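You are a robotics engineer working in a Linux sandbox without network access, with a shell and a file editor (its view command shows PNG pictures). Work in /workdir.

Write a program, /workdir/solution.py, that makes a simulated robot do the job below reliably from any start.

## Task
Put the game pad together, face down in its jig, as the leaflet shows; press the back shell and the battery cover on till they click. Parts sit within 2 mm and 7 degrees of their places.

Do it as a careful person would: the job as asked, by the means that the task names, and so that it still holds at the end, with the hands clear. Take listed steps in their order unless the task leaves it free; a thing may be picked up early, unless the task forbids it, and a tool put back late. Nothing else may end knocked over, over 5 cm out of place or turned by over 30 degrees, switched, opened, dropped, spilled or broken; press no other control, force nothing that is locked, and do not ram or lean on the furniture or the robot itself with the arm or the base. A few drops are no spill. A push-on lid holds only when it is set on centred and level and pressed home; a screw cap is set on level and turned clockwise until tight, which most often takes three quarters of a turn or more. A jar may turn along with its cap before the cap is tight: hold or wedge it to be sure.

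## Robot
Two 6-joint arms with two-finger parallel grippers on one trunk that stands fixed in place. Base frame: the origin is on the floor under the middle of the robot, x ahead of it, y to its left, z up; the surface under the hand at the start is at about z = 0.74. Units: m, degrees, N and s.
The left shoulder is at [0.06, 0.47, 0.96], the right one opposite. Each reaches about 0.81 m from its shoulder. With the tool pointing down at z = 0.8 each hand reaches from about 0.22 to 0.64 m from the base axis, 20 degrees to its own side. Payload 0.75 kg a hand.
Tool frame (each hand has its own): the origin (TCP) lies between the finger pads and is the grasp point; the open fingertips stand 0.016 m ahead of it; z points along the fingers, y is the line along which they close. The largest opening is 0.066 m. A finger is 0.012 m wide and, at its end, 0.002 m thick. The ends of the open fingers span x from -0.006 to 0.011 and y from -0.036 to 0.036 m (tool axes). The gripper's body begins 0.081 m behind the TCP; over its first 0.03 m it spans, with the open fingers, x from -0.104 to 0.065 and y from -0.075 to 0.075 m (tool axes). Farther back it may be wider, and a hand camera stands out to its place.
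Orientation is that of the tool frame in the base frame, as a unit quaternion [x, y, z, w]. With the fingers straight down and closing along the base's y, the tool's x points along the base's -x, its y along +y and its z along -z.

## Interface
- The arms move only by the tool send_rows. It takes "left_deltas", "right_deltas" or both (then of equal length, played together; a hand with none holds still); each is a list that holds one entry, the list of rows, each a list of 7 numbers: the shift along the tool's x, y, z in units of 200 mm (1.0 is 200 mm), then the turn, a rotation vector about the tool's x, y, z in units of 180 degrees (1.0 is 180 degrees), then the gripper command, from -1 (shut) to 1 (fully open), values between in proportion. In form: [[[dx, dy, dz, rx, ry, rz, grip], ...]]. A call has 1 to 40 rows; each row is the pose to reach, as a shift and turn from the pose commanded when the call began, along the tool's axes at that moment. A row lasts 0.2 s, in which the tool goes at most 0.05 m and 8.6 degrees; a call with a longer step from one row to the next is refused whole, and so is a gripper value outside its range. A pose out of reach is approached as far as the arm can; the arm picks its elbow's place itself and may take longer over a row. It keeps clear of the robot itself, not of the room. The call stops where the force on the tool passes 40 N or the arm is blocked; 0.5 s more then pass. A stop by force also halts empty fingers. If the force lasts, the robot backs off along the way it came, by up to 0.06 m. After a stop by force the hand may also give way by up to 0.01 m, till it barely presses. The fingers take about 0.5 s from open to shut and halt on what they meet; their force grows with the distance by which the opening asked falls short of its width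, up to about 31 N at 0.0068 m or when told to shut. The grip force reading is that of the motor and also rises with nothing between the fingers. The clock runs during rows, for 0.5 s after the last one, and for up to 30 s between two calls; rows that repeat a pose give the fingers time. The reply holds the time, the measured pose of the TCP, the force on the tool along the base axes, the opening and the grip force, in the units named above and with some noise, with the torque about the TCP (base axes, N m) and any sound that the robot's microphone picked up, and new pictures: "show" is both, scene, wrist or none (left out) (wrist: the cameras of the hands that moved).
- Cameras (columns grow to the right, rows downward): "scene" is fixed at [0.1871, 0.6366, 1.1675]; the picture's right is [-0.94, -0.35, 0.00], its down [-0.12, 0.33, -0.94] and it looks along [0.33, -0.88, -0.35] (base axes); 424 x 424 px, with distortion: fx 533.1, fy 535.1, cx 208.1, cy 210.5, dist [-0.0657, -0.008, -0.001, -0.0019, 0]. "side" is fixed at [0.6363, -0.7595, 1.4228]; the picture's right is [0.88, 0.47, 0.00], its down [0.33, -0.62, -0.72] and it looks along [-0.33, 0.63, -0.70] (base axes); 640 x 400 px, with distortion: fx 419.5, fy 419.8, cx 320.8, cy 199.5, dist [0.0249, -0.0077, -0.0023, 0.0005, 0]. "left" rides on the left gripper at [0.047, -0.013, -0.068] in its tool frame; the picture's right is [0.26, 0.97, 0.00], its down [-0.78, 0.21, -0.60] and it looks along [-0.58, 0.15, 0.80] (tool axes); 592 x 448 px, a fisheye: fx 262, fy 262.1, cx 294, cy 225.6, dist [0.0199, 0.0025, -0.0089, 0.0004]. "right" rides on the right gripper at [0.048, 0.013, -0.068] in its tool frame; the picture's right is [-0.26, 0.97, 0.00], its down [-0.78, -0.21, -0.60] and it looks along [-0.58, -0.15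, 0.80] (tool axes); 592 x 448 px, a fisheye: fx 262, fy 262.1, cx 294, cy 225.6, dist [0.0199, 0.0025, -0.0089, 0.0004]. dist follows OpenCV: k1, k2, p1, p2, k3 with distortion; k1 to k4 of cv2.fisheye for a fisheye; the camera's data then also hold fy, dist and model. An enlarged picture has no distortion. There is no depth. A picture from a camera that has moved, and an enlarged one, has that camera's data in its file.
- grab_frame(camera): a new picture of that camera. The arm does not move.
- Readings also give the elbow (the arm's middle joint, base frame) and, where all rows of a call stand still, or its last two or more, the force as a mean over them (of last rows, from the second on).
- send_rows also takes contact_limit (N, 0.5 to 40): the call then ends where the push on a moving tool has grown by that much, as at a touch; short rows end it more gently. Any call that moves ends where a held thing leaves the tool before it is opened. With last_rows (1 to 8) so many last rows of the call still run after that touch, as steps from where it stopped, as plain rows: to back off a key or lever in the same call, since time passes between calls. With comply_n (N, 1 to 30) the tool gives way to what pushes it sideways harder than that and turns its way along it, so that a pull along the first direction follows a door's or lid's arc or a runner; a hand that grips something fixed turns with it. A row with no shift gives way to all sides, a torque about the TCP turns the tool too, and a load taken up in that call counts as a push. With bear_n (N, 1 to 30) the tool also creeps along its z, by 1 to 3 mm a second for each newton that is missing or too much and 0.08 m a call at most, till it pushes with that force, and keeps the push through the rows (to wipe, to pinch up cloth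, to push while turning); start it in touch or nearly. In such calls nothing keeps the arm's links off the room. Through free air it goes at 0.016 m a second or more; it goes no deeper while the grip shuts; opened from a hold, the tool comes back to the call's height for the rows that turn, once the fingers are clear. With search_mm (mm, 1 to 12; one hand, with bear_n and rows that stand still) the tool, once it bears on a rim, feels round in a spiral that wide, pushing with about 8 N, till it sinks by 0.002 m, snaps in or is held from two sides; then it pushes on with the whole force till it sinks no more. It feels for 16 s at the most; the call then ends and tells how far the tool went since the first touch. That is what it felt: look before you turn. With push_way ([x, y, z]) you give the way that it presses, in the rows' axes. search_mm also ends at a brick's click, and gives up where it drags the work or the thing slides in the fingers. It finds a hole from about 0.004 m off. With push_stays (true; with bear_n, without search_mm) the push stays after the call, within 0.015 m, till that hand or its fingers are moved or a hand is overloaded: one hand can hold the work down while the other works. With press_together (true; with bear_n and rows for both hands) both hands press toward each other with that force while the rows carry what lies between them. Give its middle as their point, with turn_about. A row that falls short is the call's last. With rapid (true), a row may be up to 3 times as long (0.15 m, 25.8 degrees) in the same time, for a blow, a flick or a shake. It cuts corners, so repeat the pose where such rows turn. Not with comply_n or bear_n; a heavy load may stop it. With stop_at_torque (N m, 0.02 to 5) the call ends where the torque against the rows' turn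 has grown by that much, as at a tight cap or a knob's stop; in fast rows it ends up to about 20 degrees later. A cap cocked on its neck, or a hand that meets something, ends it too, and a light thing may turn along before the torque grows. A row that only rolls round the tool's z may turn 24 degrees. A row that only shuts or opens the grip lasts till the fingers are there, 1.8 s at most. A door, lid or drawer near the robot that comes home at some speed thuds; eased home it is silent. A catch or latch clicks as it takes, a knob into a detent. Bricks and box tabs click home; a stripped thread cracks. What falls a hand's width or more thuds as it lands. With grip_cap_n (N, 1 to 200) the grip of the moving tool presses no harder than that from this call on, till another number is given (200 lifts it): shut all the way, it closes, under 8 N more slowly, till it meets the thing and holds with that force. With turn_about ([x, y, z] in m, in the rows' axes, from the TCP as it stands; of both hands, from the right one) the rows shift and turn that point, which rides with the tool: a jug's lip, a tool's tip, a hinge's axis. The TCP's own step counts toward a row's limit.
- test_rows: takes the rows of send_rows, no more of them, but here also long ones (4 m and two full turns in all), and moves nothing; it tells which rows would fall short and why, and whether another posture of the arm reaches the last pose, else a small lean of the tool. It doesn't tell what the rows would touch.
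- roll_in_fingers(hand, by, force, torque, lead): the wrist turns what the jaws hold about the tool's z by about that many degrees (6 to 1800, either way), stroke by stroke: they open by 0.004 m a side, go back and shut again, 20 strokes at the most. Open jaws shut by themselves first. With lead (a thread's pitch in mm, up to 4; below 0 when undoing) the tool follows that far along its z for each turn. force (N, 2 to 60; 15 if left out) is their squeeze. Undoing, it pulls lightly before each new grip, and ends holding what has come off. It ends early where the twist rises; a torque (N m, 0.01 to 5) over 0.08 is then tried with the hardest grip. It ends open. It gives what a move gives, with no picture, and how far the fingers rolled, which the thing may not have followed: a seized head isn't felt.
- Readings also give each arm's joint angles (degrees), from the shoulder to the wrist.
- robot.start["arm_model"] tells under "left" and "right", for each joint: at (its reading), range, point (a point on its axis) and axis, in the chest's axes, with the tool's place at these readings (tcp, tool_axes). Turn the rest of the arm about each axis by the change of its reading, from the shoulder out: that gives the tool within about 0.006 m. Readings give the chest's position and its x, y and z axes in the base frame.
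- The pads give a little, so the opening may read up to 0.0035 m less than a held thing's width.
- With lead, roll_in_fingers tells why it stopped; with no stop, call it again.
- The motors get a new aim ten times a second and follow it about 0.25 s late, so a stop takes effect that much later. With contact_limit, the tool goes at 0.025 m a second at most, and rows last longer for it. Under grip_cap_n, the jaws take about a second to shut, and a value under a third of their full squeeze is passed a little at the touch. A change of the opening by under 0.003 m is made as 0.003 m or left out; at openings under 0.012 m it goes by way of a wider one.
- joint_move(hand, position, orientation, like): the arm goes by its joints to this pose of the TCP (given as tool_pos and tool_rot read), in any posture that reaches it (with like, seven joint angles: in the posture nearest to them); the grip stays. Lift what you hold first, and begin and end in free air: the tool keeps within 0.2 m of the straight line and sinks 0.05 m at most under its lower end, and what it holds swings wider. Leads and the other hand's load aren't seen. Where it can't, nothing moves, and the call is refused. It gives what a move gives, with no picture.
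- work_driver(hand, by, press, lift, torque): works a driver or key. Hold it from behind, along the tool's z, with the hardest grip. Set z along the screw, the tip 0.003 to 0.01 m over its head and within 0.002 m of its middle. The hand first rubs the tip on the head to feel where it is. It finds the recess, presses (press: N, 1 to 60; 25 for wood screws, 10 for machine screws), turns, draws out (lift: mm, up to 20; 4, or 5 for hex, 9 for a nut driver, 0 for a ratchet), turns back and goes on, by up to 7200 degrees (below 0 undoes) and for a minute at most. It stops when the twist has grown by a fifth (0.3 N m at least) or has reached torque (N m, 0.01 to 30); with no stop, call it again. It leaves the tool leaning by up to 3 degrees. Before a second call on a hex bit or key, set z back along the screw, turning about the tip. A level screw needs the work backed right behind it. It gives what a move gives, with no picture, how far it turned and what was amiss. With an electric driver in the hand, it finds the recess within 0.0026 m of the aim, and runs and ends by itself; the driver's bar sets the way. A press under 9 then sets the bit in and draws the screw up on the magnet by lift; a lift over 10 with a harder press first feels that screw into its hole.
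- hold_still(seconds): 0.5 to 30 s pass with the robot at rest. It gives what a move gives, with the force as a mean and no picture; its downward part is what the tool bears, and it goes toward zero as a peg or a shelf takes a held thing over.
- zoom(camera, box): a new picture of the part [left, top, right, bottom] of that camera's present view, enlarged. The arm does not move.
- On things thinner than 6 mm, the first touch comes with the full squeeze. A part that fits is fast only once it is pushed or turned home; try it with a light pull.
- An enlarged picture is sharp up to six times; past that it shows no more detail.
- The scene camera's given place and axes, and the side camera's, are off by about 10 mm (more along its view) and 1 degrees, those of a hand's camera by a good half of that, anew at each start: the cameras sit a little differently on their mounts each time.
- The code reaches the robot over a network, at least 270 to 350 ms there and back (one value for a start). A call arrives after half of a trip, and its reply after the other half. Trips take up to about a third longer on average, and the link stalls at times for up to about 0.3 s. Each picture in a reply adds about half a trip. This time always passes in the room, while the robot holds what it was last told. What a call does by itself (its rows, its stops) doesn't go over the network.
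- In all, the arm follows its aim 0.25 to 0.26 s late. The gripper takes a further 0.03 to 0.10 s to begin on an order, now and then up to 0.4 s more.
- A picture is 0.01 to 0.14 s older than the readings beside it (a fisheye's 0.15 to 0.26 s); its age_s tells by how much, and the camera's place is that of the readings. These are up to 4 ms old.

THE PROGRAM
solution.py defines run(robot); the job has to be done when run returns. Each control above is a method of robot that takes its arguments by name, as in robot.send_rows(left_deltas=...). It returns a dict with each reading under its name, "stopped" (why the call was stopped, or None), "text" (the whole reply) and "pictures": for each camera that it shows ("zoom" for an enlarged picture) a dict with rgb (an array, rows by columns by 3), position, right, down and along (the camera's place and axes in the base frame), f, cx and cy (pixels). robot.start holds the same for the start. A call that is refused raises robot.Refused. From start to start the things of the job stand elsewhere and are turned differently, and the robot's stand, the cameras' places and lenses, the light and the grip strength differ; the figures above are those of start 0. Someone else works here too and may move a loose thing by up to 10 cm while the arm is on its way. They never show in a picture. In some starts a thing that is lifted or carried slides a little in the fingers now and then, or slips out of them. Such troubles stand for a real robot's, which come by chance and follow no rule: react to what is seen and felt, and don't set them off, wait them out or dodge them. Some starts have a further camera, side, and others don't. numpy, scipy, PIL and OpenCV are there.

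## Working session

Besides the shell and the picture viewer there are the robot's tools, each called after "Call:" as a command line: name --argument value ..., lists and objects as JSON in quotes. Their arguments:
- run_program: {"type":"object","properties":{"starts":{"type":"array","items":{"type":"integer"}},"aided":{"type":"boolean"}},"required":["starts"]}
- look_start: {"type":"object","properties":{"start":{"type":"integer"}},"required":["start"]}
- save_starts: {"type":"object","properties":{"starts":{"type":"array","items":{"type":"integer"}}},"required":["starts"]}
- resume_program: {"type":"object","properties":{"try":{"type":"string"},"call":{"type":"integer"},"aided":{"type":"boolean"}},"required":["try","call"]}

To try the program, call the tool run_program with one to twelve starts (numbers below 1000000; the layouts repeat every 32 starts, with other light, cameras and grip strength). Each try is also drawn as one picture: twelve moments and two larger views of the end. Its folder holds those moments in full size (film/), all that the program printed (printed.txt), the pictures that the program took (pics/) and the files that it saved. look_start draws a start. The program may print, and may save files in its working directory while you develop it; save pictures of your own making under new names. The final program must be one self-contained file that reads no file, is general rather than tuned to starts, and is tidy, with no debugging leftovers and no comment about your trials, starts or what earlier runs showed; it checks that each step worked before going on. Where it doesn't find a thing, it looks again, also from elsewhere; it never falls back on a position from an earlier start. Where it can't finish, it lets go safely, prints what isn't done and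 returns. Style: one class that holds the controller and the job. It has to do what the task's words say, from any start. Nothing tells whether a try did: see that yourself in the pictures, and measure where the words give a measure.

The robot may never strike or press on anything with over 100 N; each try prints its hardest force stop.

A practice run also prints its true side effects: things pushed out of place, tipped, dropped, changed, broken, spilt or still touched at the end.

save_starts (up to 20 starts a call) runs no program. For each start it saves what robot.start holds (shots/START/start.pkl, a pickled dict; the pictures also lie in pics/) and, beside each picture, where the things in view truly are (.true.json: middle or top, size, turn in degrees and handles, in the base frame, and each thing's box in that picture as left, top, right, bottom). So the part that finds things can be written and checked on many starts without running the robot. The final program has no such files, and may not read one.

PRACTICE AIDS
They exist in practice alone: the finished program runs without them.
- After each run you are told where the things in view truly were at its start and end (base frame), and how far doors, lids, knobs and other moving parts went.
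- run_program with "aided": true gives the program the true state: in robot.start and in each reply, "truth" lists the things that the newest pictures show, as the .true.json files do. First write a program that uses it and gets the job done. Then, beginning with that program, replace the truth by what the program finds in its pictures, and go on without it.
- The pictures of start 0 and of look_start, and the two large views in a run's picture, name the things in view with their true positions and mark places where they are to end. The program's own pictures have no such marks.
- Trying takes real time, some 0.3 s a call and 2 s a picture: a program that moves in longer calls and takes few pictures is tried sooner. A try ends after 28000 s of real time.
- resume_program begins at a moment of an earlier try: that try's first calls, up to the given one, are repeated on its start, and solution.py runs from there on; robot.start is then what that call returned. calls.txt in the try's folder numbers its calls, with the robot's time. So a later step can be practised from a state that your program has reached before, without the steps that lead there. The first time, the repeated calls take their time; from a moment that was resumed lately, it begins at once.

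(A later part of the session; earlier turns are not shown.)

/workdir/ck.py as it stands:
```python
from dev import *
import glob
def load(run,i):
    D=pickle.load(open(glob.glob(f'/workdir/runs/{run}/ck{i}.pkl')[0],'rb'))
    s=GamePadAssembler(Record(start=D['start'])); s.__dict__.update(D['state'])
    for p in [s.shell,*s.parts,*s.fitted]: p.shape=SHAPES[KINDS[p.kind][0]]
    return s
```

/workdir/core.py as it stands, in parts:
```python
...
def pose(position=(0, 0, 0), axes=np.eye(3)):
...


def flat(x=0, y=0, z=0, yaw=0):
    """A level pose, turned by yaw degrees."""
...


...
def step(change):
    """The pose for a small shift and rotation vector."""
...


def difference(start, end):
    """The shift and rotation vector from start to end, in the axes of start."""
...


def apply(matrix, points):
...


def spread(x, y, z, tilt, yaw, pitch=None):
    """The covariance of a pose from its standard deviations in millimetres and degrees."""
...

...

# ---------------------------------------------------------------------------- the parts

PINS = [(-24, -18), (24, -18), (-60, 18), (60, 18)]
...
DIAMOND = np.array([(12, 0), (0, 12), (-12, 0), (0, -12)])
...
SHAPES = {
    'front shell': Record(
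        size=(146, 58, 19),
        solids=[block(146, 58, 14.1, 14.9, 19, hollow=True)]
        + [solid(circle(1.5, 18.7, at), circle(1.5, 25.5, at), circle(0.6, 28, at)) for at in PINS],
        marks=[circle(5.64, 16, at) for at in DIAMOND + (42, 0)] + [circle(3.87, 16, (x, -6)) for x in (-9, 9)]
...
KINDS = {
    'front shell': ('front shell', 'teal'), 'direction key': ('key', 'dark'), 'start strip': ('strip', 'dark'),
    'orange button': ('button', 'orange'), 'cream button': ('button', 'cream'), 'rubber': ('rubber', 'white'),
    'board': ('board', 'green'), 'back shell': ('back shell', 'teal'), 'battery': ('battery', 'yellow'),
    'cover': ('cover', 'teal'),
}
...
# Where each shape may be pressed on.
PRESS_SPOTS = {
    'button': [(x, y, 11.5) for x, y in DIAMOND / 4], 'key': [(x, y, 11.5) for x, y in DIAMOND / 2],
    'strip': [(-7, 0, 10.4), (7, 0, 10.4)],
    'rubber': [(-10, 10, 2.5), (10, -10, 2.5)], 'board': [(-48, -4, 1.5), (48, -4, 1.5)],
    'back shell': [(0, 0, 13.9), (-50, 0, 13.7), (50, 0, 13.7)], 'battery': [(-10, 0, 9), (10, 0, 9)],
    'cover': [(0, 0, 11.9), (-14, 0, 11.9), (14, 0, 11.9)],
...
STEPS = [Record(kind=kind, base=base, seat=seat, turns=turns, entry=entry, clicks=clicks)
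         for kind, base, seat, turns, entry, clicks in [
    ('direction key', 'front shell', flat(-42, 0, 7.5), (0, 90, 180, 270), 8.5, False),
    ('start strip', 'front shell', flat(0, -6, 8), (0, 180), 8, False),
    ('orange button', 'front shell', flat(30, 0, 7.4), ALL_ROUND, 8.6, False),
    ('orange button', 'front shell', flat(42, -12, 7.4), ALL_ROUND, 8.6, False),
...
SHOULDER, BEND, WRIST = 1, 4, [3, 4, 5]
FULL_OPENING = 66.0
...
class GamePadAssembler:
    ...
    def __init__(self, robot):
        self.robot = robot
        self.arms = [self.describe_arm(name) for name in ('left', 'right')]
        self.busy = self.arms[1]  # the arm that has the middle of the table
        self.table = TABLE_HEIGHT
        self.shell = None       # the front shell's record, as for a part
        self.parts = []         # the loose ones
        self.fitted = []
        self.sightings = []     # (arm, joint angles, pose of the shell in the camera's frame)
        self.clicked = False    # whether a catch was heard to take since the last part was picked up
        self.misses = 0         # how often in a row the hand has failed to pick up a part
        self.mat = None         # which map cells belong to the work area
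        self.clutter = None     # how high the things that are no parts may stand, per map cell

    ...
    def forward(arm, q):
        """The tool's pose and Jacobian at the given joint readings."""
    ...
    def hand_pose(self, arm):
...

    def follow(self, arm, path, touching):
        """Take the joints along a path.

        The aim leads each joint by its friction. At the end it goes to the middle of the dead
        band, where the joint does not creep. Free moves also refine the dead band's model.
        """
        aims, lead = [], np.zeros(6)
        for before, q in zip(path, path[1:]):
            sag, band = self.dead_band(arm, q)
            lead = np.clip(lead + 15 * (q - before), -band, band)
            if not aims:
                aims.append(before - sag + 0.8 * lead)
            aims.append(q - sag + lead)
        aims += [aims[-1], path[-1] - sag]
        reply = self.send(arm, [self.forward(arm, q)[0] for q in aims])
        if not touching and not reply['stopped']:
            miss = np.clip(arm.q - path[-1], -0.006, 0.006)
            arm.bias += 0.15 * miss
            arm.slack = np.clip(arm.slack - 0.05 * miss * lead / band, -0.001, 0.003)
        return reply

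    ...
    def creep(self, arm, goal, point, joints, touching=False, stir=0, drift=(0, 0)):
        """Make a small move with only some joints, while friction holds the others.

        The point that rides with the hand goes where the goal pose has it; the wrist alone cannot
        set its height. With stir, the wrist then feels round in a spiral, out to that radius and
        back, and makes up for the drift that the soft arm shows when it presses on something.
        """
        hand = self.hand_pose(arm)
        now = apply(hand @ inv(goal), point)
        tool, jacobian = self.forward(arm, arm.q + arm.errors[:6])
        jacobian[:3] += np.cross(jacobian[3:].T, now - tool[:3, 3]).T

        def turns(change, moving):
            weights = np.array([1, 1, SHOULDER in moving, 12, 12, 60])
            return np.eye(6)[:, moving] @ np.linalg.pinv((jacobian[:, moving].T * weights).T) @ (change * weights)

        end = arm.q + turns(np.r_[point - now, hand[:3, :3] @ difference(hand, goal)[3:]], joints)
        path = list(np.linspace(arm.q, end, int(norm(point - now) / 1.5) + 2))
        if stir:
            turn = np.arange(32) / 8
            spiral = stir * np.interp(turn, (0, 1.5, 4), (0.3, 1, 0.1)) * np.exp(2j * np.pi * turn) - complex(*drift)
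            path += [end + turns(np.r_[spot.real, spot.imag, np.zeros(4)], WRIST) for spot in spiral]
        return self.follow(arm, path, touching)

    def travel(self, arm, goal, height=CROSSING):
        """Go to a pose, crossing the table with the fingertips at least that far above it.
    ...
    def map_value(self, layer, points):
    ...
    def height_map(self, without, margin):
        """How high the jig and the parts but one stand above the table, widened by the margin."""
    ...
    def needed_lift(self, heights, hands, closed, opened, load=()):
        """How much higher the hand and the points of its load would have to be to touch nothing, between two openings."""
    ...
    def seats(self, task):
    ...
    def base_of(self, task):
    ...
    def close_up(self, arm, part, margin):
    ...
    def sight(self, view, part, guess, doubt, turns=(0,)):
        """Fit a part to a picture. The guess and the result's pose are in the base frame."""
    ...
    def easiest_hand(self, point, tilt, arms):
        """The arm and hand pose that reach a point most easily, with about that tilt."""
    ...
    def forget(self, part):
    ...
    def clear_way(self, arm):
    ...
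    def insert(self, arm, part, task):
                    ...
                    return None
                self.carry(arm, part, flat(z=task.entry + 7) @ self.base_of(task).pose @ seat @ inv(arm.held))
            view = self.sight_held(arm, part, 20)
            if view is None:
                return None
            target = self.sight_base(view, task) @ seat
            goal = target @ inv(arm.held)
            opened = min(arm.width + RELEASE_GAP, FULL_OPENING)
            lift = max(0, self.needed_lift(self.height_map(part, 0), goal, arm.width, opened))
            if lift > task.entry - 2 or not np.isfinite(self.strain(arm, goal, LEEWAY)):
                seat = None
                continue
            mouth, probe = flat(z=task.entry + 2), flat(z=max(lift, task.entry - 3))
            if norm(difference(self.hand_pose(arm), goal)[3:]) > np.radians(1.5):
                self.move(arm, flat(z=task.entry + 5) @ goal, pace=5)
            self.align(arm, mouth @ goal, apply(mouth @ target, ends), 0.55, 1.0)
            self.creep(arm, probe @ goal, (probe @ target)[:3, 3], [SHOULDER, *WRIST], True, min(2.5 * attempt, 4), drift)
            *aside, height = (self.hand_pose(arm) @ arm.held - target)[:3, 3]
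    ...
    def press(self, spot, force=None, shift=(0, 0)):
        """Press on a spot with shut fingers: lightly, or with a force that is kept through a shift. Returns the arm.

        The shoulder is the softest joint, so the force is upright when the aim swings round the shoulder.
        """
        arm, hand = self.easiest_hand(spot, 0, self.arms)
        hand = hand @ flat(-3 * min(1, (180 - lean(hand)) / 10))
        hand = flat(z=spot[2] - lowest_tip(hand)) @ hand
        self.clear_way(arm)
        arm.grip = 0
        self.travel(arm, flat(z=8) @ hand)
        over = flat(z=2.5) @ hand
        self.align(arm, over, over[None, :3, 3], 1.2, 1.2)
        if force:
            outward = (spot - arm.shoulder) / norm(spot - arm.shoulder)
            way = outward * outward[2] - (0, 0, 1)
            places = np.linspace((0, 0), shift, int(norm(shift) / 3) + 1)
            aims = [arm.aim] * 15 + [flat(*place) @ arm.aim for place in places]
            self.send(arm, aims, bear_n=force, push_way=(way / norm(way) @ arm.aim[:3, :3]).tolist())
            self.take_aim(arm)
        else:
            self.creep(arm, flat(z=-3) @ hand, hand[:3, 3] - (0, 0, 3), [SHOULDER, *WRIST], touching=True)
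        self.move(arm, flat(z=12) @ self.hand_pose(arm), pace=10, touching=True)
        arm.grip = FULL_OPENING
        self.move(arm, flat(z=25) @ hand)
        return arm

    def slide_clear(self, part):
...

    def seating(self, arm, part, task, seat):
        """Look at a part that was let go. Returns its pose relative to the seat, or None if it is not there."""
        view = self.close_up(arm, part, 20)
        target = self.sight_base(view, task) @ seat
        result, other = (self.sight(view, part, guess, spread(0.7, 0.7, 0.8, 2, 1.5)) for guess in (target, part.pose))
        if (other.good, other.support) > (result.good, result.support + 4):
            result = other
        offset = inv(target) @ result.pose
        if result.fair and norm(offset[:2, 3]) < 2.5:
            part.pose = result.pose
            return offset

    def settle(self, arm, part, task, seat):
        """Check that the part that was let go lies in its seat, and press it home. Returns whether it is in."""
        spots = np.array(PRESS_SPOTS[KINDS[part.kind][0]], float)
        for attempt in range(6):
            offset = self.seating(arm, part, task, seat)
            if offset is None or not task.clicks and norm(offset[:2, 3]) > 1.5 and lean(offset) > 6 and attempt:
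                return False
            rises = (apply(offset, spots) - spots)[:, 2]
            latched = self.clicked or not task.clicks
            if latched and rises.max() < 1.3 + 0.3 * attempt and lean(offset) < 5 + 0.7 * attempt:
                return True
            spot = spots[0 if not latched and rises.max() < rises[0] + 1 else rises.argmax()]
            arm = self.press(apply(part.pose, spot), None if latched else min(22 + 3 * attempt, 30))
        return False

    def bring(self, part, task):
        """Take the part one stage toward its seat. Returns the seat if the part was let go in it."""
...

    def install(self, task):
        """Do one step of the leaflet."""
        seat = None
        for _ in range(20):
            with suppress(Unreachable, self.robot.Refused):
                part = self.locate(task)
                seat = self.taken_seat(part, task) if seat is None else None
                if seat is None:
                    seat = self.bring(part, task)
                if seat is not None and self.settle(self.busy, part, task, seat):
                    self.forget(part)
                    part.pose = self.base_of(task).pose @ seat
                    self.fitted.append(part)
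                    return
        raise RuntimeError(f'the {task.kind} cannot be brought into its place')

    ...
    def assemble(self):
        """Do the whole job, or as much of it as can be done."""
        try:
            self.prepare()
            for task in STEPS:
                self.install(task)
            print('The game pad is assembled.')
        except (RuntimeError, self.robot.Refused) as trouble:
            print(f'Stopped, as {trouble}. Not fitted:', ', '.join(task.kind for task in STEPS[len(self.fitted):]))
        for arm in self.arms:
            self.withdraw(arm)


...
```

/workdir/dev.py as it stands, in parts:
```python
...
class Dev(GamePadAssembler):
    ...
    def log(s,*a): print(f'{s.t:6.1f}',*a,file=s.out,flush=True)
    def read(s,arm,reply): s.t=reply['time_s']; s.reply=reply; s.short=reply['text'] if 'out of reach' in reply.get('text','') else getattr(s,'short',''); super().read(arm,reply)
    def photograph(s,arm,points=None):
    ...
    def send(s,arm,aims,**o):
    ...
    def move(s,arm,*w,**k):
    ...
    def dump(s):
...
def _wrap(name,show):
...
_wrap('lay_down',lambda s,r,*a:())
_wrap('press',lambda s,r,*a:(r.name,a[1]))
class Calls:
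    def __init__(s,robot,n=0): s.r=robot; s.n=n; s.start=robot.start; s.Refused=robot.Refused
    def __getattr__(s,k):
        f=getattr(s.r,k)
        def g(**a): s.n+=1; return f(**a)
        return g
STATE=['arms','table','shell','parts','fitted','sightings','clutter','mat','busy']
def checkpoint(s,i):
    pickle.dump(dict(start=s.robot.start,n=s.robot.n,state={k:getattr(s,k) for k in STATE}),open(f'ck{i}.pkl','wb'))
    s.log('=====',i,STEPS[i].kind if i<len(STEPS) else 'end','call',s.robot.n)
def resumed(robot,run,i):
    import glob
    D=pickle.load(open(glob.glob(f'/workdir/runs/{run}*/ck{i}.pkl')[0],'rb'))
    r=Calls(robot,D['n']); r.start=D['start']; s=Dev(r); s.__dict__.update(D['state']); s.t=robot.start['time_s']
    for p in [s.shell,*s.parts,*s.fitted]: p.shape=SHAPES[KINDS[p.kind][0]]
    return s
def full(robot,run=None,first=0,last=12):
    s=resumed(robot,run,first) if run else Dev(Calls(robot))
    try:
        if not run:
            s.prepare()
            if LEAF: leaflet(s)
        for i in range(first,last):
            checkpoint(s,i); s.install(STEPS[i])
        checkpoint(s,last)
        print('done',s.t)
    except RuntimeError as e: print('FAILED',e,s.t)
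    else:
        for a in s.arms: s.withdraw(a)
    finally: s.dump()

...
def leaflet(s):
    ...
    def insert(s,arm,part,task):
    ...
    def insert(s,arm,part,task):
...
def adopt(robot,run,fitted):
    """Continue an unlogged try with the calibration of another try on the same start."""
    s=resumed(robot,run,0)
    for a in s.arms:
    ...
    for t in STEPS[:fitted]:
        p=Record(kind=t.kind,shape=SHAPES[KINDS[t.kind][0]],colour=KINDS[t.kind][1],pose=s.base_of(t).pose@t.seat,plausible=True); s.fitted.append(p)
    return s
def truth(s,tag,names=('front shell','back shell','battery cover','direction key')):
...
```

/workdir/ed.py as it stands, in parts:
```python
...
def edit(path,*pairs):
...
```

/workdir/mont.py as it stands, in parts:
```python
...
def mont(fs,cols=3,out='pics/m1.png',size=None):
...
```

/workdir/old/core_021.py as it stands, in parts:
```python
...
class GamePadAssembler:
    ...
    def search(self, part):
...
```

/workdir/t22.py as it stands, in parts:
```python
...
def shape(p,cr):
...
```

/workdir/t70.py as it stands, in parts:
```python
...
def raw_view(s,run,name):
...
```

View /workdir/pics/m1.png

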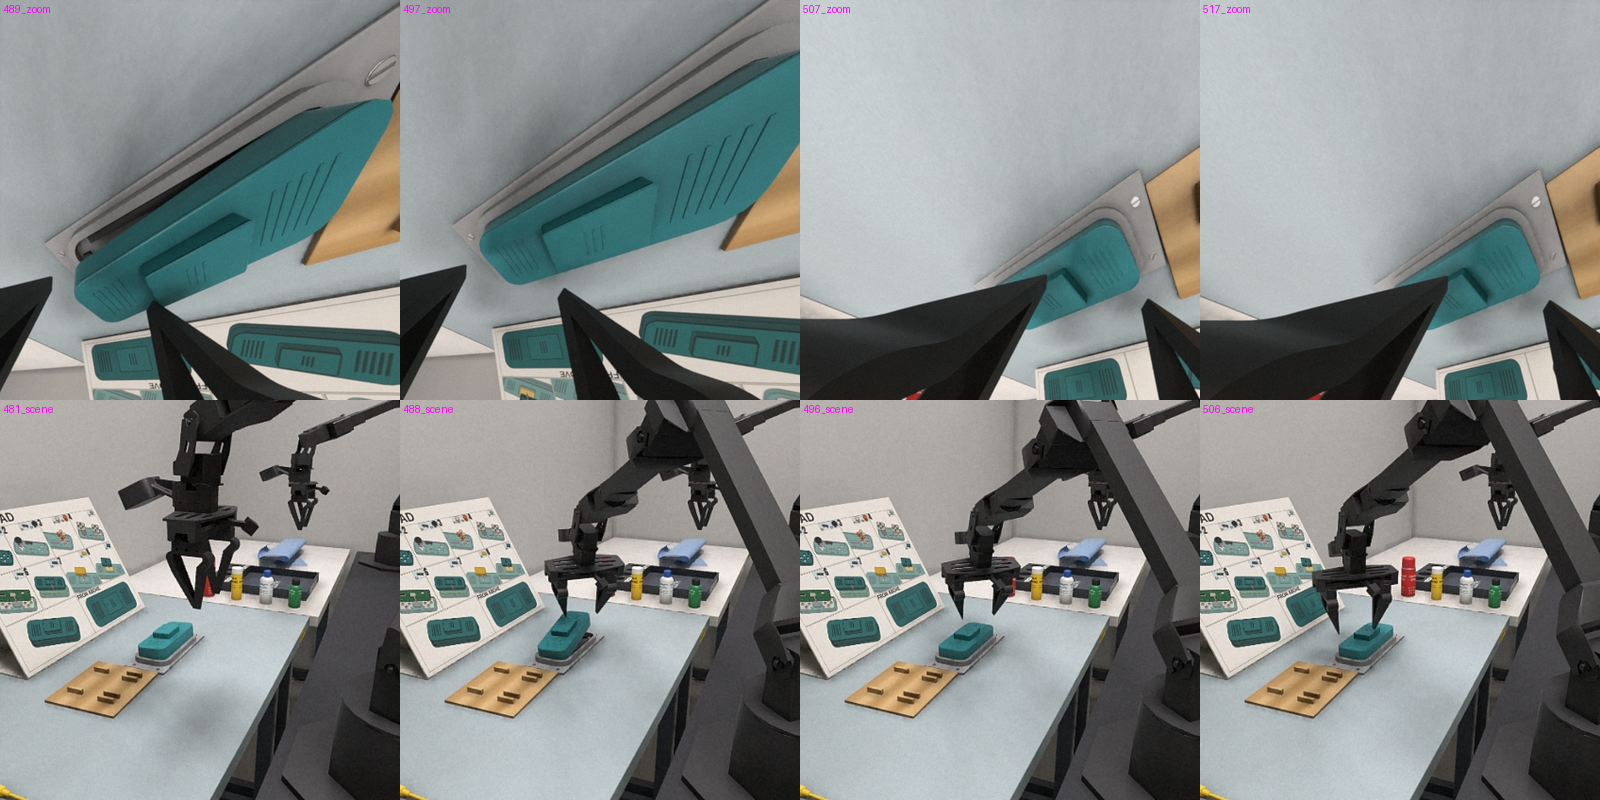

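```bash
cd /workdir && cat > t71.py <<'E'
from t70 import *
from t16 import rest
def perches(rise=4.9):
    out=[np.eye(4)]
    for sx,sy in product((-1,0,1),repeat=2):
        if sx or sy:
            n=abs(sx)+abs(sy)
            out.append(pose((0,0,10+rise/2))@step((0,0,0,sy*rise/58/n,-sx*rise/146/n,0))@flat(z=-10))
    return out
NAMES=['level']+[(sx,sy) for sx,sy in product((-1,0,1),repeat=2) if sx or sy]
def scores(s,v,base):
    R=[]
    for P in perches():
        g=s.shell.pose@P@inv(s.shell.pose)@base.pose
        r=s.sight(v,base,g,spread(0.7,0.7,0.7,0.2,0.25)); R.append(r)
    i=1+int(np.argmax([r.support for r in R[1:]]))
    return f'level m{R[0].match:.2f} s{R[0].support:.0f} z{difference(base.pose,R[0].pose)[2]:.1f}| best {NAMES[i]} m{R[i].match:.2f} s{R[i].support:.0f} | '+' '.join(f'{r.support:.0f}' for r in R[1:])
def rec(kind,p): return Record(kind=kind,shape=SHAPES[KINDS[kind][0]],colour=KINDS[kind][1],pose=p)
if __name__=='__main__':
    s=load('066_start30',0)
    back=rec('back shell',s.shell.pose@flat(z=19)); bat=rec('battery',back.pose@flat(z=13.9)); cov=rec('cover',back.pose@flat(z=13.7))
    s.parts=[]
    for run,n in [('065_start30',n) for n in ['344','382','402','444','455','461','467','474']]+[('067_start30',os.path.basename(f)[:3]) for f in sorted(glob.glob('runs/067_start30/pics/*zoom.png'))]+[('068_start30',n) for n in ['489','497','507']]:
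        s.fitted=[back]+[bat]*(int(n)>350)+[cov]*(int(n)>410)
        v=raw_view(s,run,n+'_zoom')[0]; v.opening=66 if n not in('382','402','444') else 45
        t=time.time(); print(run[:3],n,scores(s,v,back),f'{time.time()-t:.1f}s')
E
python t71.py
```

```text
065 344 level m0.88 s600 z-0.6| best (0, -1) m0.81 s483 | 430 461 365 483 369 358 377 340 2.2s
065 382 level m0.95 s390 z-0.1| best (-1, 1) m0.83 s292 | 205 214 292 188 205 228 178 290 1.4s
065 402 level m0.69 s160 z-0.8| best (1, 0) m0.84 s321 | 148 129 107 157 153 146 321 177 1.4s
065 444 level m0.71 s109 z0.6| best (1, -1) m0.93 s238 | 98 89 79 118 158 238 193 109 1.5s
065 455 level m0.72 s123 z1.3| best (0, -1) m0.93 s250 | 143 136 185 250 179 221 72 153 1.6s
065 461 level m0.73 s142 z1.0| best (0, -1) m0.93 s260 | 159 155 191 260 157 122 34 151 1.5s
065 467 level m0.65 s83 z1.0| best (0, -1) m0.93 s236 | 191 139 171 236 143 197 67 138 1.4s
065 474 level m0.76 s141 z0.8| best (0, -1) m0.93 s235 | 187 136 188 235 187 215 4 180 1.6s
067 487 level m0.91 s232 z2.0| best (1, -1) m0.97 s273 | 125 86 120 253 234 273 270 221 1.7s
067 495 level m0.82 s185 z1.7| best (1, 1) m0.98 s280 | 80 68 127 118 133 238 273 280 1.6s
068 489 level m0.61 s90 z1.3| best (1, 0) m0.69 s149 | 133 128 93 98 135 140 149 60 1.9s
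068 497 level m0.98 s294 z-0.3| best (1, -1) m0.91 s243 | 231 213 148 133 191 243 233 162 1.5s
068 507 level m0.95 s270 z0.4| best (0, 1) m0.98 s304 | 282 234 291 248 304 278 227 275 1.2s
```

```bash
cd /workdir && sed -n 148,156p runs/065_start27/calls.txt; cat > solution.py <<'E'
import sys
sys.path.insert(0,'/workdir')
from dev import *
def run(robot):
    s=resumed(robot,'066_start27',0)
    for a in s.arms: s.read(a,robot.start)
    arm=min(s.arms,key=lambda a:abs(s.hand_pose(a)[1,3]))
    P=apply(s.shell.pose,np.array([(20,-22,16),(52,10,16),(20,10,26),(52,-22,26)],float))
    def show(tag):
        v=s.photograph(arm,P); r=robot.grab_frame(camera=arm.name); s.read(arm,r)
        h=inv(s.shell.pose)@s.hand_pose(arm)
        print(tag,arm.name,round(arm.opening,1),h[:3,3],'y axis',h[:3,1],'z',h[:3,2],[(t['name'][:5],t['centre'],t.get('tilt')) for t in r['truth'] if t['name'] in ('orange pad button','front shell')])
    show('open')
    up=(np.array([0,0,1.])@s.forward(arm,arm.q)[0][:3,:3])
    for i in range(5):
        r=robot.send_rows(**{arm.name+'_deltas':[[[*(up*7/200).tolist(),0,0,0,2*17/66-1]]]}); s.read(arm,r); show(i)
E
```

```text
148 368.4 s zoom
149 372.0 s send_rows
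150 373.9 s send_rows
151 375.9 s send_rows
152 376.2 s zoom
153 378.2 s send_rows
154 381.0 s send_rows
155 381.4 s zoom
156 390.1 s send_rows
```

Call:
resume_program --try "065_start27" --call 153 --aided true

```text
start 27: the program crashed; ended at 380 s after 2 calls; force stops 0; side effects: pad key is still touched; picture: runs/069_start27/film.png
truly, at the start (base frame, m): orange pad button middle [0.62, 0.107, 0.746], turned 65.0 degrees; cream pad button middle [0.446, 0.021, 0.746], turned -4.0 degrees; cream pad button middle [0.369, -0.144, 0.746], turned -55.0 degrees; orange pad button middle [0.605, -0.115, 0.746], turned 97.0 degrees; direction key middle [0.426, -0.063, 0.746], turned 175.0 degrees; start key strip middle [0.355, 0.126, 0.745], turned 67.0 degrees; contact rubber middle [0.464, 0.276, 0.756], turned -113.0 degrees; contact rubber middle [0.435, 0.205, 0.756], turned -113.0 degrees; pad circuit board middle [0.505, 0.217, 0.758], turned -113.0 degrees; battery pack middle [0.458, -0.157, 0.744], turned 41.0 degrees; back shell middle [0.577, -0.219, 0.749], turned -75.0 degrees; battery cover middle [0.622, -0.045, 0.746], turned 153.0 degrees; ribbed rest middle [0.478, 0.229, 0.747], turned -113.0 degrees; front shell middle [0.525, 0.0, 0.759], turned -90.0 degrees; polish bottle middle [0.35, -0.382, 0.776], turned -95.0 degrees; alcohol bottle middle [0.425, -0.382, 0.783], turned -80.0 degrees
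truly, at the end (base frame, m): orange pad button middle [0.513, -0.042, 0.753], turned 51.0 degrees; cream pad button middle [0.446, 0.021, 0.746], turned -4.0 degrees; cream pad button middle [0.369, -0.144, 0.746], turned -55.0 degrees; orange pad button middle [0.525, -0.031, 0.757], turned 99.0 degrees; direction key middle [0.525, 0.042, 0.753], turned 180.0 degrees; start key strip middle [0.519, 0.0, 0.753], turned 90.0 degrees; contact rubber middle [0.464, 0.276, 0.756], turned -113.0 degrees; contact rubber middle [0.435, 0.205, 0.756], turned -113.0 degrees; pad circuit board middle [0.505, 0.217, 0.758], turned -113.0 degrees; battery pack middle [0.458, -0.157, 0.744], turned 41.0 degrees; back shell middle [0.577, -0.219, 0.749], turned -75.0 degrees; battery cover middle [0.622, -0.045, 0.746], turned 153.0 degrees; front shell middle [0.525, 0.0, 0.759], turned -90.0 degrees; polish bottle middle [0.35, -0.382, 0.776], turned -95.0 degrees; alcohol bottle middle [0.425, -0.382, 0.783], turned -80.0 degrees; swab tube middle [0.505, -0.381, 0.783], turned -85.0 degrees
Traceback (most recent call last):
  File "solution.py", line 13, in run
    show('open')
    ~~~~^^^^^^^^
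  File "solution.py", line 10, in show
    v=s.photograph(arm,P); r=robot.grab_frame(camera=arm.name); s.read(arm,r)
                                                                ~~~~~~^^^^^^^
  File "/workdir/dev.py", line 17, in read
    def read(s,arm,reply): s.t=reply['time_s']; s.reply=reply; s.short=reply['text'] if 'out of reach' in reply.get('text','') else getattr(s,'short',''); super().read(arm,reply)
                               ~~~~~^^^^^^^^^^
KeyError: 'time_s'
```

```bash
cd /workdir && ls runs/069_start27/pics/*.png; python -c "
from mont import mont
import glob
fs=['runs/065_start27/pics/187_zoom.png']+sorted(glob.glob('runs/069_start27/pics/*zoom.png'))
mont(fs,2,size=600)"
```

```text
runs/069_start27/pics/190_zoom.png
runs/069_start27/pics/191_left.png
```

View /workdir/pics/m1.png

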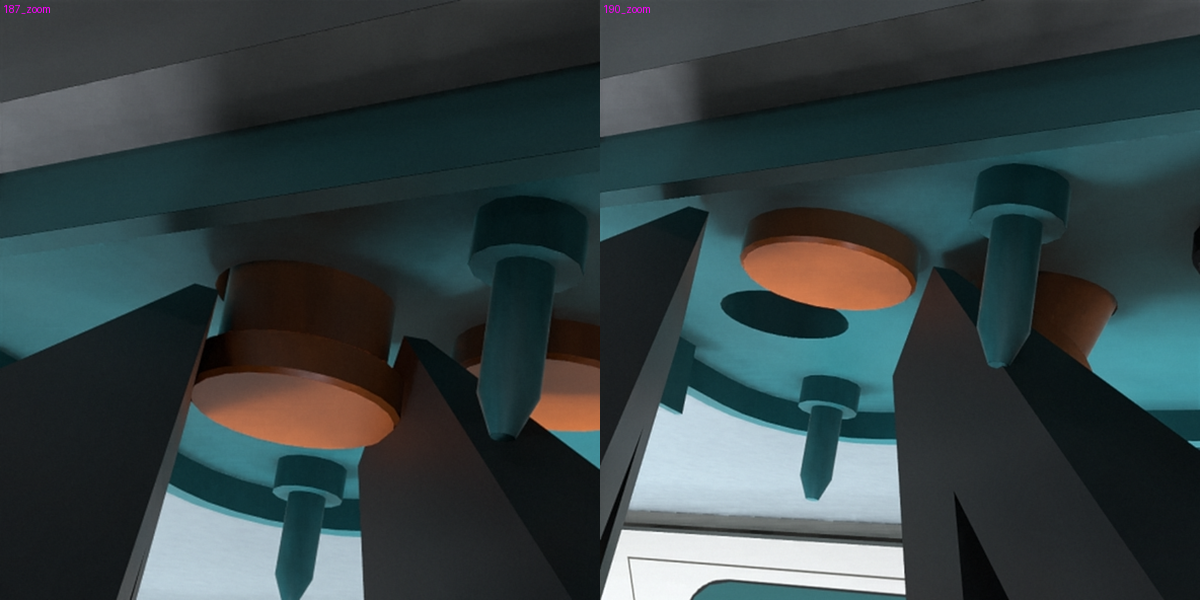

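```bash
cd /workdir && python - <<'E'
import glob,re
import numpy as np
SEAT={0:7.5,1:8,2:7.4,3:7.4,4:7.4,5:7.4,6:19,7:19,8:23}
rows={}
for f in sorted(glob.glob('runs/0[456][0-9]_*/log.txt')):
    step=-1; z=None; pend=False
    for l in open(f):
        m=re.search(r'===== (\d+)',l)
        if m: step=int(m.group(1))
        if ' HELD True' in l: z=float(re.findall(r'\[(\S+) (\S+) (\S+) y',l)[-1][2])
        if ' INSERT True' in l: pend=True
        if ' SEATING' in l and pend and step in SEAT:
            pend=False
            if 'True' in l:
                v=np.array(l[l.index('[')+1:l.index(']')].split(),float); ok=v[2]<1.3 and np.hypot(v[3],v[4])<5
            else: ok=-1
            rows.setdefault({3:2,4:2,5:2,7:6}.get(step,step),[]).append((z-SEAT[step],ok))
for k in sorted(rows):
    v=np.array(rows[k],float); print('step',k,end=': ')
    for lo in range(-1,8):
        m=(v[:,0]>=lo)&(v[:,0]<lo+1)
        if m.any(): print(f'[{lo}] n{m.sum()} press{(v[m,1]==0).sum()} lost{(v[m,1]<0).sum()}',end='; ')
    print()
E
```

```text
step 0: [0] n3 press0 lost0; [1] n10 press0 lost0; [2] n27 press0 lost0; [3] n39 press0 lost0; [4] n7 press0 lost0; [5] n3 press0 lost0; 
step 1: [0] n1 press0 lost0; [1] n1 press0 lost0; [2] n9 press0 lost0; [3] n15 press0 lost0; [4] n29 press0 lost0; [5] n26 press0 lost0; [6] n7 press0 lost0; 
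step 2: [0] n2 press0 lost0; [1] n15 press0 lost0; [2] n44 press6 lost0; [3] n161 press16 lost0; [4] n103 press8 lost0; [5] n21 press2 lost0; [7] n1 press0 lost0; 
step 6: [-1] n33 press0 lost0; [0] n53 press0 lost0; [1] n33 press0 lost0; [2] n9 press0 lost0; [3] n3 press0 lost0; [4] n2 press1 lost0; [5] n4 press2 lost0; [6] n4 press1 lost0; [7] n9 press1 lost2; 
step 8: [-1] n12 press0 lost0; [0] n34 press1 lost0; [1] n18 press2 lost0; [2] n4 press0 lost0; [3] n3 press1 lost0; 
```

```bash
cd /workdir && cp core.py old/core_065.py && cat ed.py && cat > e9.py <<'E'
from ed import edit
edit('core.py',
'''# ---------------------------------------------------------------------------- the parts
''','''def perch(x, y):
    """The front shell's pose in the jig when its side or corner toward x and y rests on the jig's rim."""
    rise = 4.9 / (abs(x) + abs(y))
    return flat(z=12.45) @ step((0, 0, 0, rise * y / 58, -rise * x / 146, 0)) @ flat(z=-10)


# ---------------------------------------------------------------------------- the parts
''',
'''PRESS_SPOTS = {
    'button': [(x, y, 11.5) for x, y in DIAMOND / 4], 'key': [(x, y, 11.5) for x, y in DIAMOND / 2],
    'strip': [(-7, 0, 10.4), (7, 0, 10.4)],
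''','''PRESS_SPOTS = {
    'button': [(x, y, 11.5) for x, y in DIAMOND / 4], 'key': [(x, y, 11.5) for x, y in DIAMOND / 2],
    'front shell': [(-8, 12, 16), (8, 12, 16)], 'strip': [(-7, 0, 10.4), (7, 0, 10.4)],
''',
'''        self.clicked = False    # whether a catch was heard to take since the last part was picked up
''','''        self.clicked = False    # whether a catch was heard to take since the last part was picked up
        self.perched = False    # whether the game pad was last seen resting on the jig's rim
''',
'''    def follow(self, arm, path, touching):
        """Take the joints along a path.
''','''    def follow(self, arm, path, touching, until=None):
        """Take the joints along a path, or only until a condition holds.
''',
'''        aims += [aims[-1], path[-1] - sag]
        reply = self.send(arm, [self.forward(arm, q)[0] for q in aims])
''','''        aims += [aims[-1], path[-1] - sag]
        for stretch in np.array_split(aims, len(aims) // 4 if until else 1):
            reply = self.send(arm, [self.forward(arm, q)[0] for q in stretch])
            if until and (reply['stopped'] or until()):
                return self.follow(arm, [arm.q, arm.q], touching)
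''',
'''        set its height. With stir, the wrist then feels round in a spiral, out to that radius and
        back, and makes up for the drift that the soft arm shows when it presses on something.
''','''        set its height. With stir, the wrist then feels round in a spiral of that radius till the
        point sinks, and makes up for the drift that the soft arm shows when it presses on something.
''',
'''        end = arm.q + turns(np.r_[point - now, hand[:3, :3] @ difference(hand, goal)[3:]], joints)
''','''        def sunk():
            return apply(self.hand_pose(arm) @ inv(goal), point)[2] < point[2] + 1.2

        end = arm.q + turns(np.r_[point - now, hand[:3, :3] @ difference(hand, goal)[3:]], joints)
''',
'''        return self.follow(arm, path, touching)

    def travel''','''        return self.follow(arm, path, touching, sunk if stir else None)

    def travel''',
'''            lift = max(0, self.needed_lift(self.height_map(part, 0), goal, arm.width, opened))
''','''            tight, roomy = (self.needed_lift(self.height_map(part, margin), goal, arm.width, opened) for margin in (0, 2))
            lift = max(0, tight, min(roomy, task.entry - 3))
''',
'''        """Press on a spot with shut fingers: lightly, or with a force that is kept through a shift. Returns the arm.
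''','''        """Press on a spot with shut fingers, lightly or with a force, and go on pressing through a shift.
''',
'''            self.creep(arm, flat(z=-3) @ hand, hand[:3, 3] - (0, 0, 3), [SHOULDER, *WRIST], touching=True)
        self.move(arm, flat(z=12) @ self.hand_pose(arm), pace=10, touching=True)
        arm.grip = FULL_OPENING
        self.move(arm, flat(z=25) @ hand)
        return arm
''','''            for goal in [flat(z=-3) @ hand, flat(*shift, -4) @ hand][:1 + any(shift)]:
                self.creep(arm, goal, goal[:3, 3], [SHOULDER, *WRIST], touching=True)
        self.move(arm, flat(z=22) @ self.hand_pose(arm), pace=10, touching=True)
        arm.grip = FULL_OPENING
        self.move(arm, flat(z=28) @ hand)
''',
'''    def seating(self, arm, part, task, seat):
        """Look at a part that was let go. Returns its pose relative to the seat, or None if it is not there."""
        view = self.close_up(arm, part, 20)
''','''    def raised_side(self, case):
        """Look at the outer shell of the game pad. Returns toward where it rests on the jig's rim, or None."""
        view = self.close_up(self.busy, case, 8)
        seat, doubt = flat(z=0 if case is self.shell else self.shell.shape.size[2]), spread(0.7, 0.7, 0.7, 0.2, 0.25)
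        level = self.sight(view, case, self.shell.pose @ seat, doubt)
        low = (level.pose - self.shell.pose @ seat)[2, 3] < 1.4
        if low and level.match > 0.9:
            return None
        supports = {side: self.sight(view, case, self.shell.pose @ perch(*side) @ seat, doubt).support
                    for side in product((-1, 0, 1), repeat=2) if any(side)}
        side = max(supports, key=supports.get)
        return side if supports[side] > max(level.support, 0) * (1.3 if low else 1) + 25 else None

    def level_pad(self, newest):
        """Check that the game pad lies flat in the jig, and slide it off the jig's rim where it rests on that."""
        layers = [part for part in [self.shell, *self.fitted, newest] if part.shape.size[0] > 100]
        top, case = layers[-1], layers[-1 if layers[-1].kind == 'back shell' else 0]
        spots = apply(inv(self.shell.pose) @ top.pose, np.array(PRESS_SPOTS[top.kind][-2:], float))
        for attempt in range(6):
            side = self.raised_side(case)
            self.perched = side is not None
            if side is None or attempt == 5:
                break
            spot = spots[int(side[0] > 0) if side[0] else attempt % 2]
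            self.press(apply(self.shell.pose @ perch(*side), spot), shift=self.shell.pose[:2, :2] @ side * -(3 + attempt / 2))

    def seating(self, part, task, seat):
        """Look at a part that was let go. Returns its pose relative to the seat, or None if it is not there."""
        view = self.close_up(self.busy, part, 20)
''',
'''    def settle(self, arm, part, task, seat):
''','''    def settle(self, part, task, seat):
''',
'''            offset = self.seating(arm, part, task, seat)
            if offset''','''            latched = self.clicked or not task.clicks
            if latched:
                self.level_pad(part)
            offset = self.seating(part, task, seat)
            if offset''',
'''            latched = self.clicked or not task.clicks
            if latched and rises''','''            if latched and rises''',
'''            arm = self.press(apply(part.pose, spot), None if latched else min(22 + 3 * attempt, 30))
''','''            self.press(apply(part.pose, spot), None if latched else min(22 + 3 * attempt, 30))
''',
'''    def install(self, task):
        """Do one step of the leaflet."""
        seat = None
''','''    def review(self):
        """Look whether the earlier parts that lie open are still in their seats. Doubtful ones count as loose again."""
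        view, doubtful = self.close_up(self.busy, self.shell, 8), []
        for part in self.fitted[:-1]:
            top = part.pose[2, 3] + part.shape.size[2] - self.table
            if self.map_value(self.height_map(part, 0), part.pose[:3, 3]) < top:
                result = self.sight(view, part, part.pose, spread(0.7, 0.7, 0.8, 2, 1.5))
                if np.isfinite(result.support) and not (result.fair and norm((result.pose - part.pose)[:3, 3]) < 2):
                    doubtful.append(part)
        self.fitted = [part for part in self.fitted if not any(part is other for other in doubtful)]
        self.parts = doubtful + self.parts

    def open_steps(self):
        return [task for task in STEPS if not any(part.task is task for part in self.fitted)]

    def install(self, task):
        """Do one step of the leaflet."""
        seat, handled = None, False
''',
'''                    seat = self.bring(part, task)
                if seat is not None and self.settle(self.busy, part, task, seat):
                    self.forget(part)
                    part.pose = self.base_of(task).pose @ seat
                    self.fitted.append(part)
                    return
''','''                    seat, handled = self.bring(part, task), True
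                if seat is not None and self.settle(part, task, seat):
                    self.forget(part)
                    part.pose, part.task = self.base_of(task).pose @ seat, task
                    self.fitted.append(part)
                    if handled:
                        self.review()
                    return
''',
'''            for task in STEPS:
                self.install(task)
            print('The game pad is assembled.')
        except (RuntimeError, self.robot.Refused) as trouble:
            print(f'Stopped, as {trouble}. Not fitted:', ', '.join(task.kind for task in STEPS[len(self.fitted):]))
''','''            for _ in range(3 * len(STEPS)):
                for task in self.open_steps()[:1]:
                    self.install(task)
        except (RuntimeError, self.robot.Refused) as trouble:
            print(f'Stopped, as {trouble}.')
        missing = ', '.join(task.kind for task in self.open_steps())
        print(f'Not fitted: {missing}.' if missing else 'The game pad is assembled.')
        if self.perched:
            print('The game pad does not lie flat in its jig.')
''')
E
python e9.py && python - <<'E'
import re
s=open('/workdir/dev.py').read()
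s=s.replace("_wrap('press',lambda s,r,*a:(r.name,a[1]))","_wrap('press',lambda s,r,*a:(s.busy.name,a[1] if len(a)>1 else 'slide'))\n_wrap('raised_side',lambda s,r,*a:(r,))\n_wrap('review',lambda s,r,*a:([t.kind for t in s.open_steps() if STEPS.index(t)<max(STEPS.index(p.task) for p in s.fitted)],))")
s=s.replace("STEPS.index(t)","IDX[id(t)]").replace("STEPS.index(p.task)","IDX[id(p.task)]").replace("class Calls:","IDX={id(t):i for i,t in enumerate(STEPS)}\nclass Calls:")
s=s.replace("            checkpoint(s,i); s.install(STEPS[i])\n","            checkpoint(s,i)\n            for _ in range(6):\n                if s.open_steps() and IDX[id(s.open_steps()[0])]<=i: s.log('INSTALL',IDX[id(s.open_steps()[0])]); s.install(s.open_steps()[0])\n")
s=s.replace("        print('done',s.t)","        print('done',s.t,'PERCHED' if s.perched else '')")
s=s.replace("    for p in [s.shell,*s.parts,*s.fitted]: p.shape=SHAPES[KINDS[p.kind][0]]\n    return s\ndef full","    for p in [s.shell,*s.parts,*s.fitted]: p.shape=SHAPES[KINDS[p.kind][0]]\n    for p,t in zip(s.fitted,STEPS): p.task=next(u for u in STEPS if np.allclose(u.seat,p.task.seat) and u.kind==p.kind) if hasattr(p,'task') else t\n    return s\ndef full")
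s=s.replace("@t.seat,plausible=True); s.fitted.append(p)","@t.seat,plausible=True,task=t); s.fitted.append(p)")
open('/workdir/dev.py','w').write(s)
E
awk 'length>125' core.py; cat > solution.py <<'E'
import sys
sys.path.insert(0,'/workdir')
from dev import *
def run(robot):
    s=adopt(robot,'066_start30',12); s.parts=[]
    truth(s,'start')
    arm,hand=s.easiest_hand(s.fitted[-1].pose[:3,3]+(0,0,40),0,s.arms); s.clear_way(arm); s.travel(arm,hand)
    press=s.press
    def p(*a,**k): press(*a,**k); truth(s,'press',('back shell',))
    s.press=p
    cover=s.fitted.pop(); s.parts=[cover]
    s.level_pad(cover); print(s.perched)
    s.dump()
E
```

```text
import sys
def edit(path,*pairs):
    s=open(path).read()
    for a,b in zip(pairs[::2],pairs[1::2]):
        assert s.count(a)==1,(s.count(a),a)
        s=s.replace(a,b)
    open(path,'w').write(s)
def method(path,name,new):
    import re
    s=open(path).read()
    m=re.search(r'(    @staticmethod\n)?    def '+name+r'\(.*?(?=\n\n    (def |@|# --)|\n\n\n|\Z)',s,re.S)
    assert m,name
    s=s[:m.start()]+new.strip('\n')+s[m.end():]
    s=s.replace('\n\n\n\n    ','\n\n    ')
    open(path,'w').write(s.rstrip('\n')+'\n')
            self.press(apply(self.shell.pose @ perch(*side), spot), shift=self.shell.pose[:2, :2] @ side * -(3 + attempt / 2))
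```

Call:
resume_program --try "065_start30" --call 424 --aided true

```text
start 30: the program ran to its end; ended at 1010 s after 13 calls; force stops 0; side effects: none; picture: runs/070_start30/film.png
truly, at the start (base frame, m): orange pad button middle [0.539, -0.005, 0.746], turned -174.0 degrees; cream pad button middle [0.565, 0.089, 0.746], turned 163.0 degrees; cream pad button middle [0.413, -0.018, 0.746], turned 121.0 degrees; orange pad button middle [0.283, -0.191, 0.746], turned -140.0 degrees; direction key middle [0.358, 0.272, 0.746], turned -11.0 degrees; start key strip middle [0.366, 0.322, 0.745], turned -31.0 degrees; contact rubber middle [0.473, 0.315, 0.756], turned -88.0 degrees; contact rubber middle [0.475, 0.239, 0.756], turned -88.0 degrees; pad circuit board middle [0.535, 0.279, 0.758], turned -88.0 degrees; battery pack middle [0.448, -0.142, 0.744], turned 1.0 degrees; back shell middle [0.334, 0.106, 0.749], turned -2.0 degrees; battery cover middle [0.356, 0.022, 0.746], turned 30.0 degrees; alcohol bottle middle [0.375, -0.282, 0.783], turned -80.0 degrees; swab tube middle [0.455, -0.281, 0.783], turned -85.0 degrees; polish bottle middle [0.3, -0.282, 0.776], turned -95.0 degrees; contact spray can middle [0.535, -0.28, 0.792], turned -105.0 degrees
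truly, at the end (base frame, m): back shell middle [0.475, 0.1, 0.77], turned -90.0 degrees; battery cover middle [0.476, 0.101, 0.781], turned 90.0 degrees; front shell middle [0.475, 0.1, 0.761], turned -90.0 degrees; ribbed rest middle [0.505, 0.278, 0.747], turned -88.0 degrees; polish bottle middle [0.3, -0.282, 0.776], turned -95.0 degrees; alcohol bottle middle [0.375, -0.282, 0.783], turned -80.0 degrees; swab tube middle [0.455, -0.281, 0.783], turned -85.0 degrees; leaflet middle [0.734, 0.1, 0.873], turned -90.0 degrees; contact spray can middle [0.535, -0.28, 0.792], turned -105.0 degrees; cleaning kit middle [0.425, -0.452, 0.753], turned -90.0 degrees; yellow plug middle [0.484, 0.547, 0.746], turned -90.0 degrees
start [('back ', [0.476, 0.1, 0.771], 5, [0.759, 0.782]), ('batte', [0.477, 0.1, 0.781], 5, [0.774, 0.789]), ('front', [0.475, 0.1, 0.761], 5, [0.75, 0.773])]
press [('back ', [0.475, 0.1, 0.77], 2, [0.759, 0.782])]
False
```

```bash
cd /workdir && cut -c1-160 runs/070_start30/log.txt; python -c "
from mont import mont
import glob
fs=sorted(glob.glob('runs/070_start30/f/*.jpg'))
mont([fs[0],fs[4],fs[9]]+fs[-2:],5,size=380)"
```

```text
 991.7   mv l [478. 103. 814.] err [-0.54 -1.35  0.43] [ 0.03  0.11 -0.03] F [-3.9, 1.4, -2.2] rch 523
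 991.7 fit0 v0 back shell m0.80 t0.97 d [ 0.31 -0.28  1.44] [ 0.   -0.02  0.03]
 991.7 fit1 v0 back shell m0.86 t1.00 d [ 0.55 -0.23 -0.59] [-0.17 -0.35 -0.02]
 991.7 fit2 v0 back shell m0.67 t0.97 d [ 0.76 -0.51 -0.36] [-0.06 -0.41  0.46]
 991.7 fit3 v0 back shell m0.82 t0.89 d [ 0.57 -1.05 -0.19] [-0.   -0.13  0.19]
 991.7 fit4 v0 back shell m0.96 t1.00 d [ 0.56 -0.61 -0.27] [ 0.06 -0.08 -0.17]
 991.7 fit5 v0 back shell m0.77 t0.90 d [-0.   -0.54 -0.6 ] [-0.    0.05 -0.01]
 991.7 fit6 v0 back shell m0.93 t1.00 d [ 0.24  0.01 -1.04] [-0.06  0.18 -0.5 ]
 991.7 fit7 v0 back shell m0.74 t0.96 d [-0.1  -0.09 -1.13] [-0.04  0.37 -0.41]
 991.7 fit8 v0 back shell m0.82 t0.88 d [ 0.52 -1.1   0.01] [ 0.02  0.21 -0.3 ]
 991.7 RAISED_SIDE (0, -1)
 998.2   mv l [481. 152. 785.] err [0.73 1.38 0.51] [-0.09  0.03 -0.22] F [-4.2, 3.7, -1.1] rch 510
1000.6   cr 4 [ 0.18 -0.55  0.63] [ 0.31 -0.08 -0.1 ] 
1003.1 PROBE 4 [ 1.28 -0.73  2.47] [ 0.25 -0.29 -0.07] 
1005.3 PROBE 4 [-0.39 -1.04  3.11] [ 0.06 -0.51  0.09] 
1007.5   mv l [484. 151. 798.] err [-0.51  0.29 -1.53] [ 0.04  0.16 -0.09] F [-3.0, 2.6, -2.4] rch 512
1009.1   mv l [481. 152. 805.] err [-0.1  -0.31 -0.79] [ 0.05 -0.02 -0.07] F [3.6, -2.0, -2.6] rch 512
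1009.1 PRESS left slide
1009.1 fit9 v1 back shell m0.92 t1.00 d [0.24 0.23 0.81] [ 0.04 -0.15  0.13]
1009.1 RAISED_SIDE None
```

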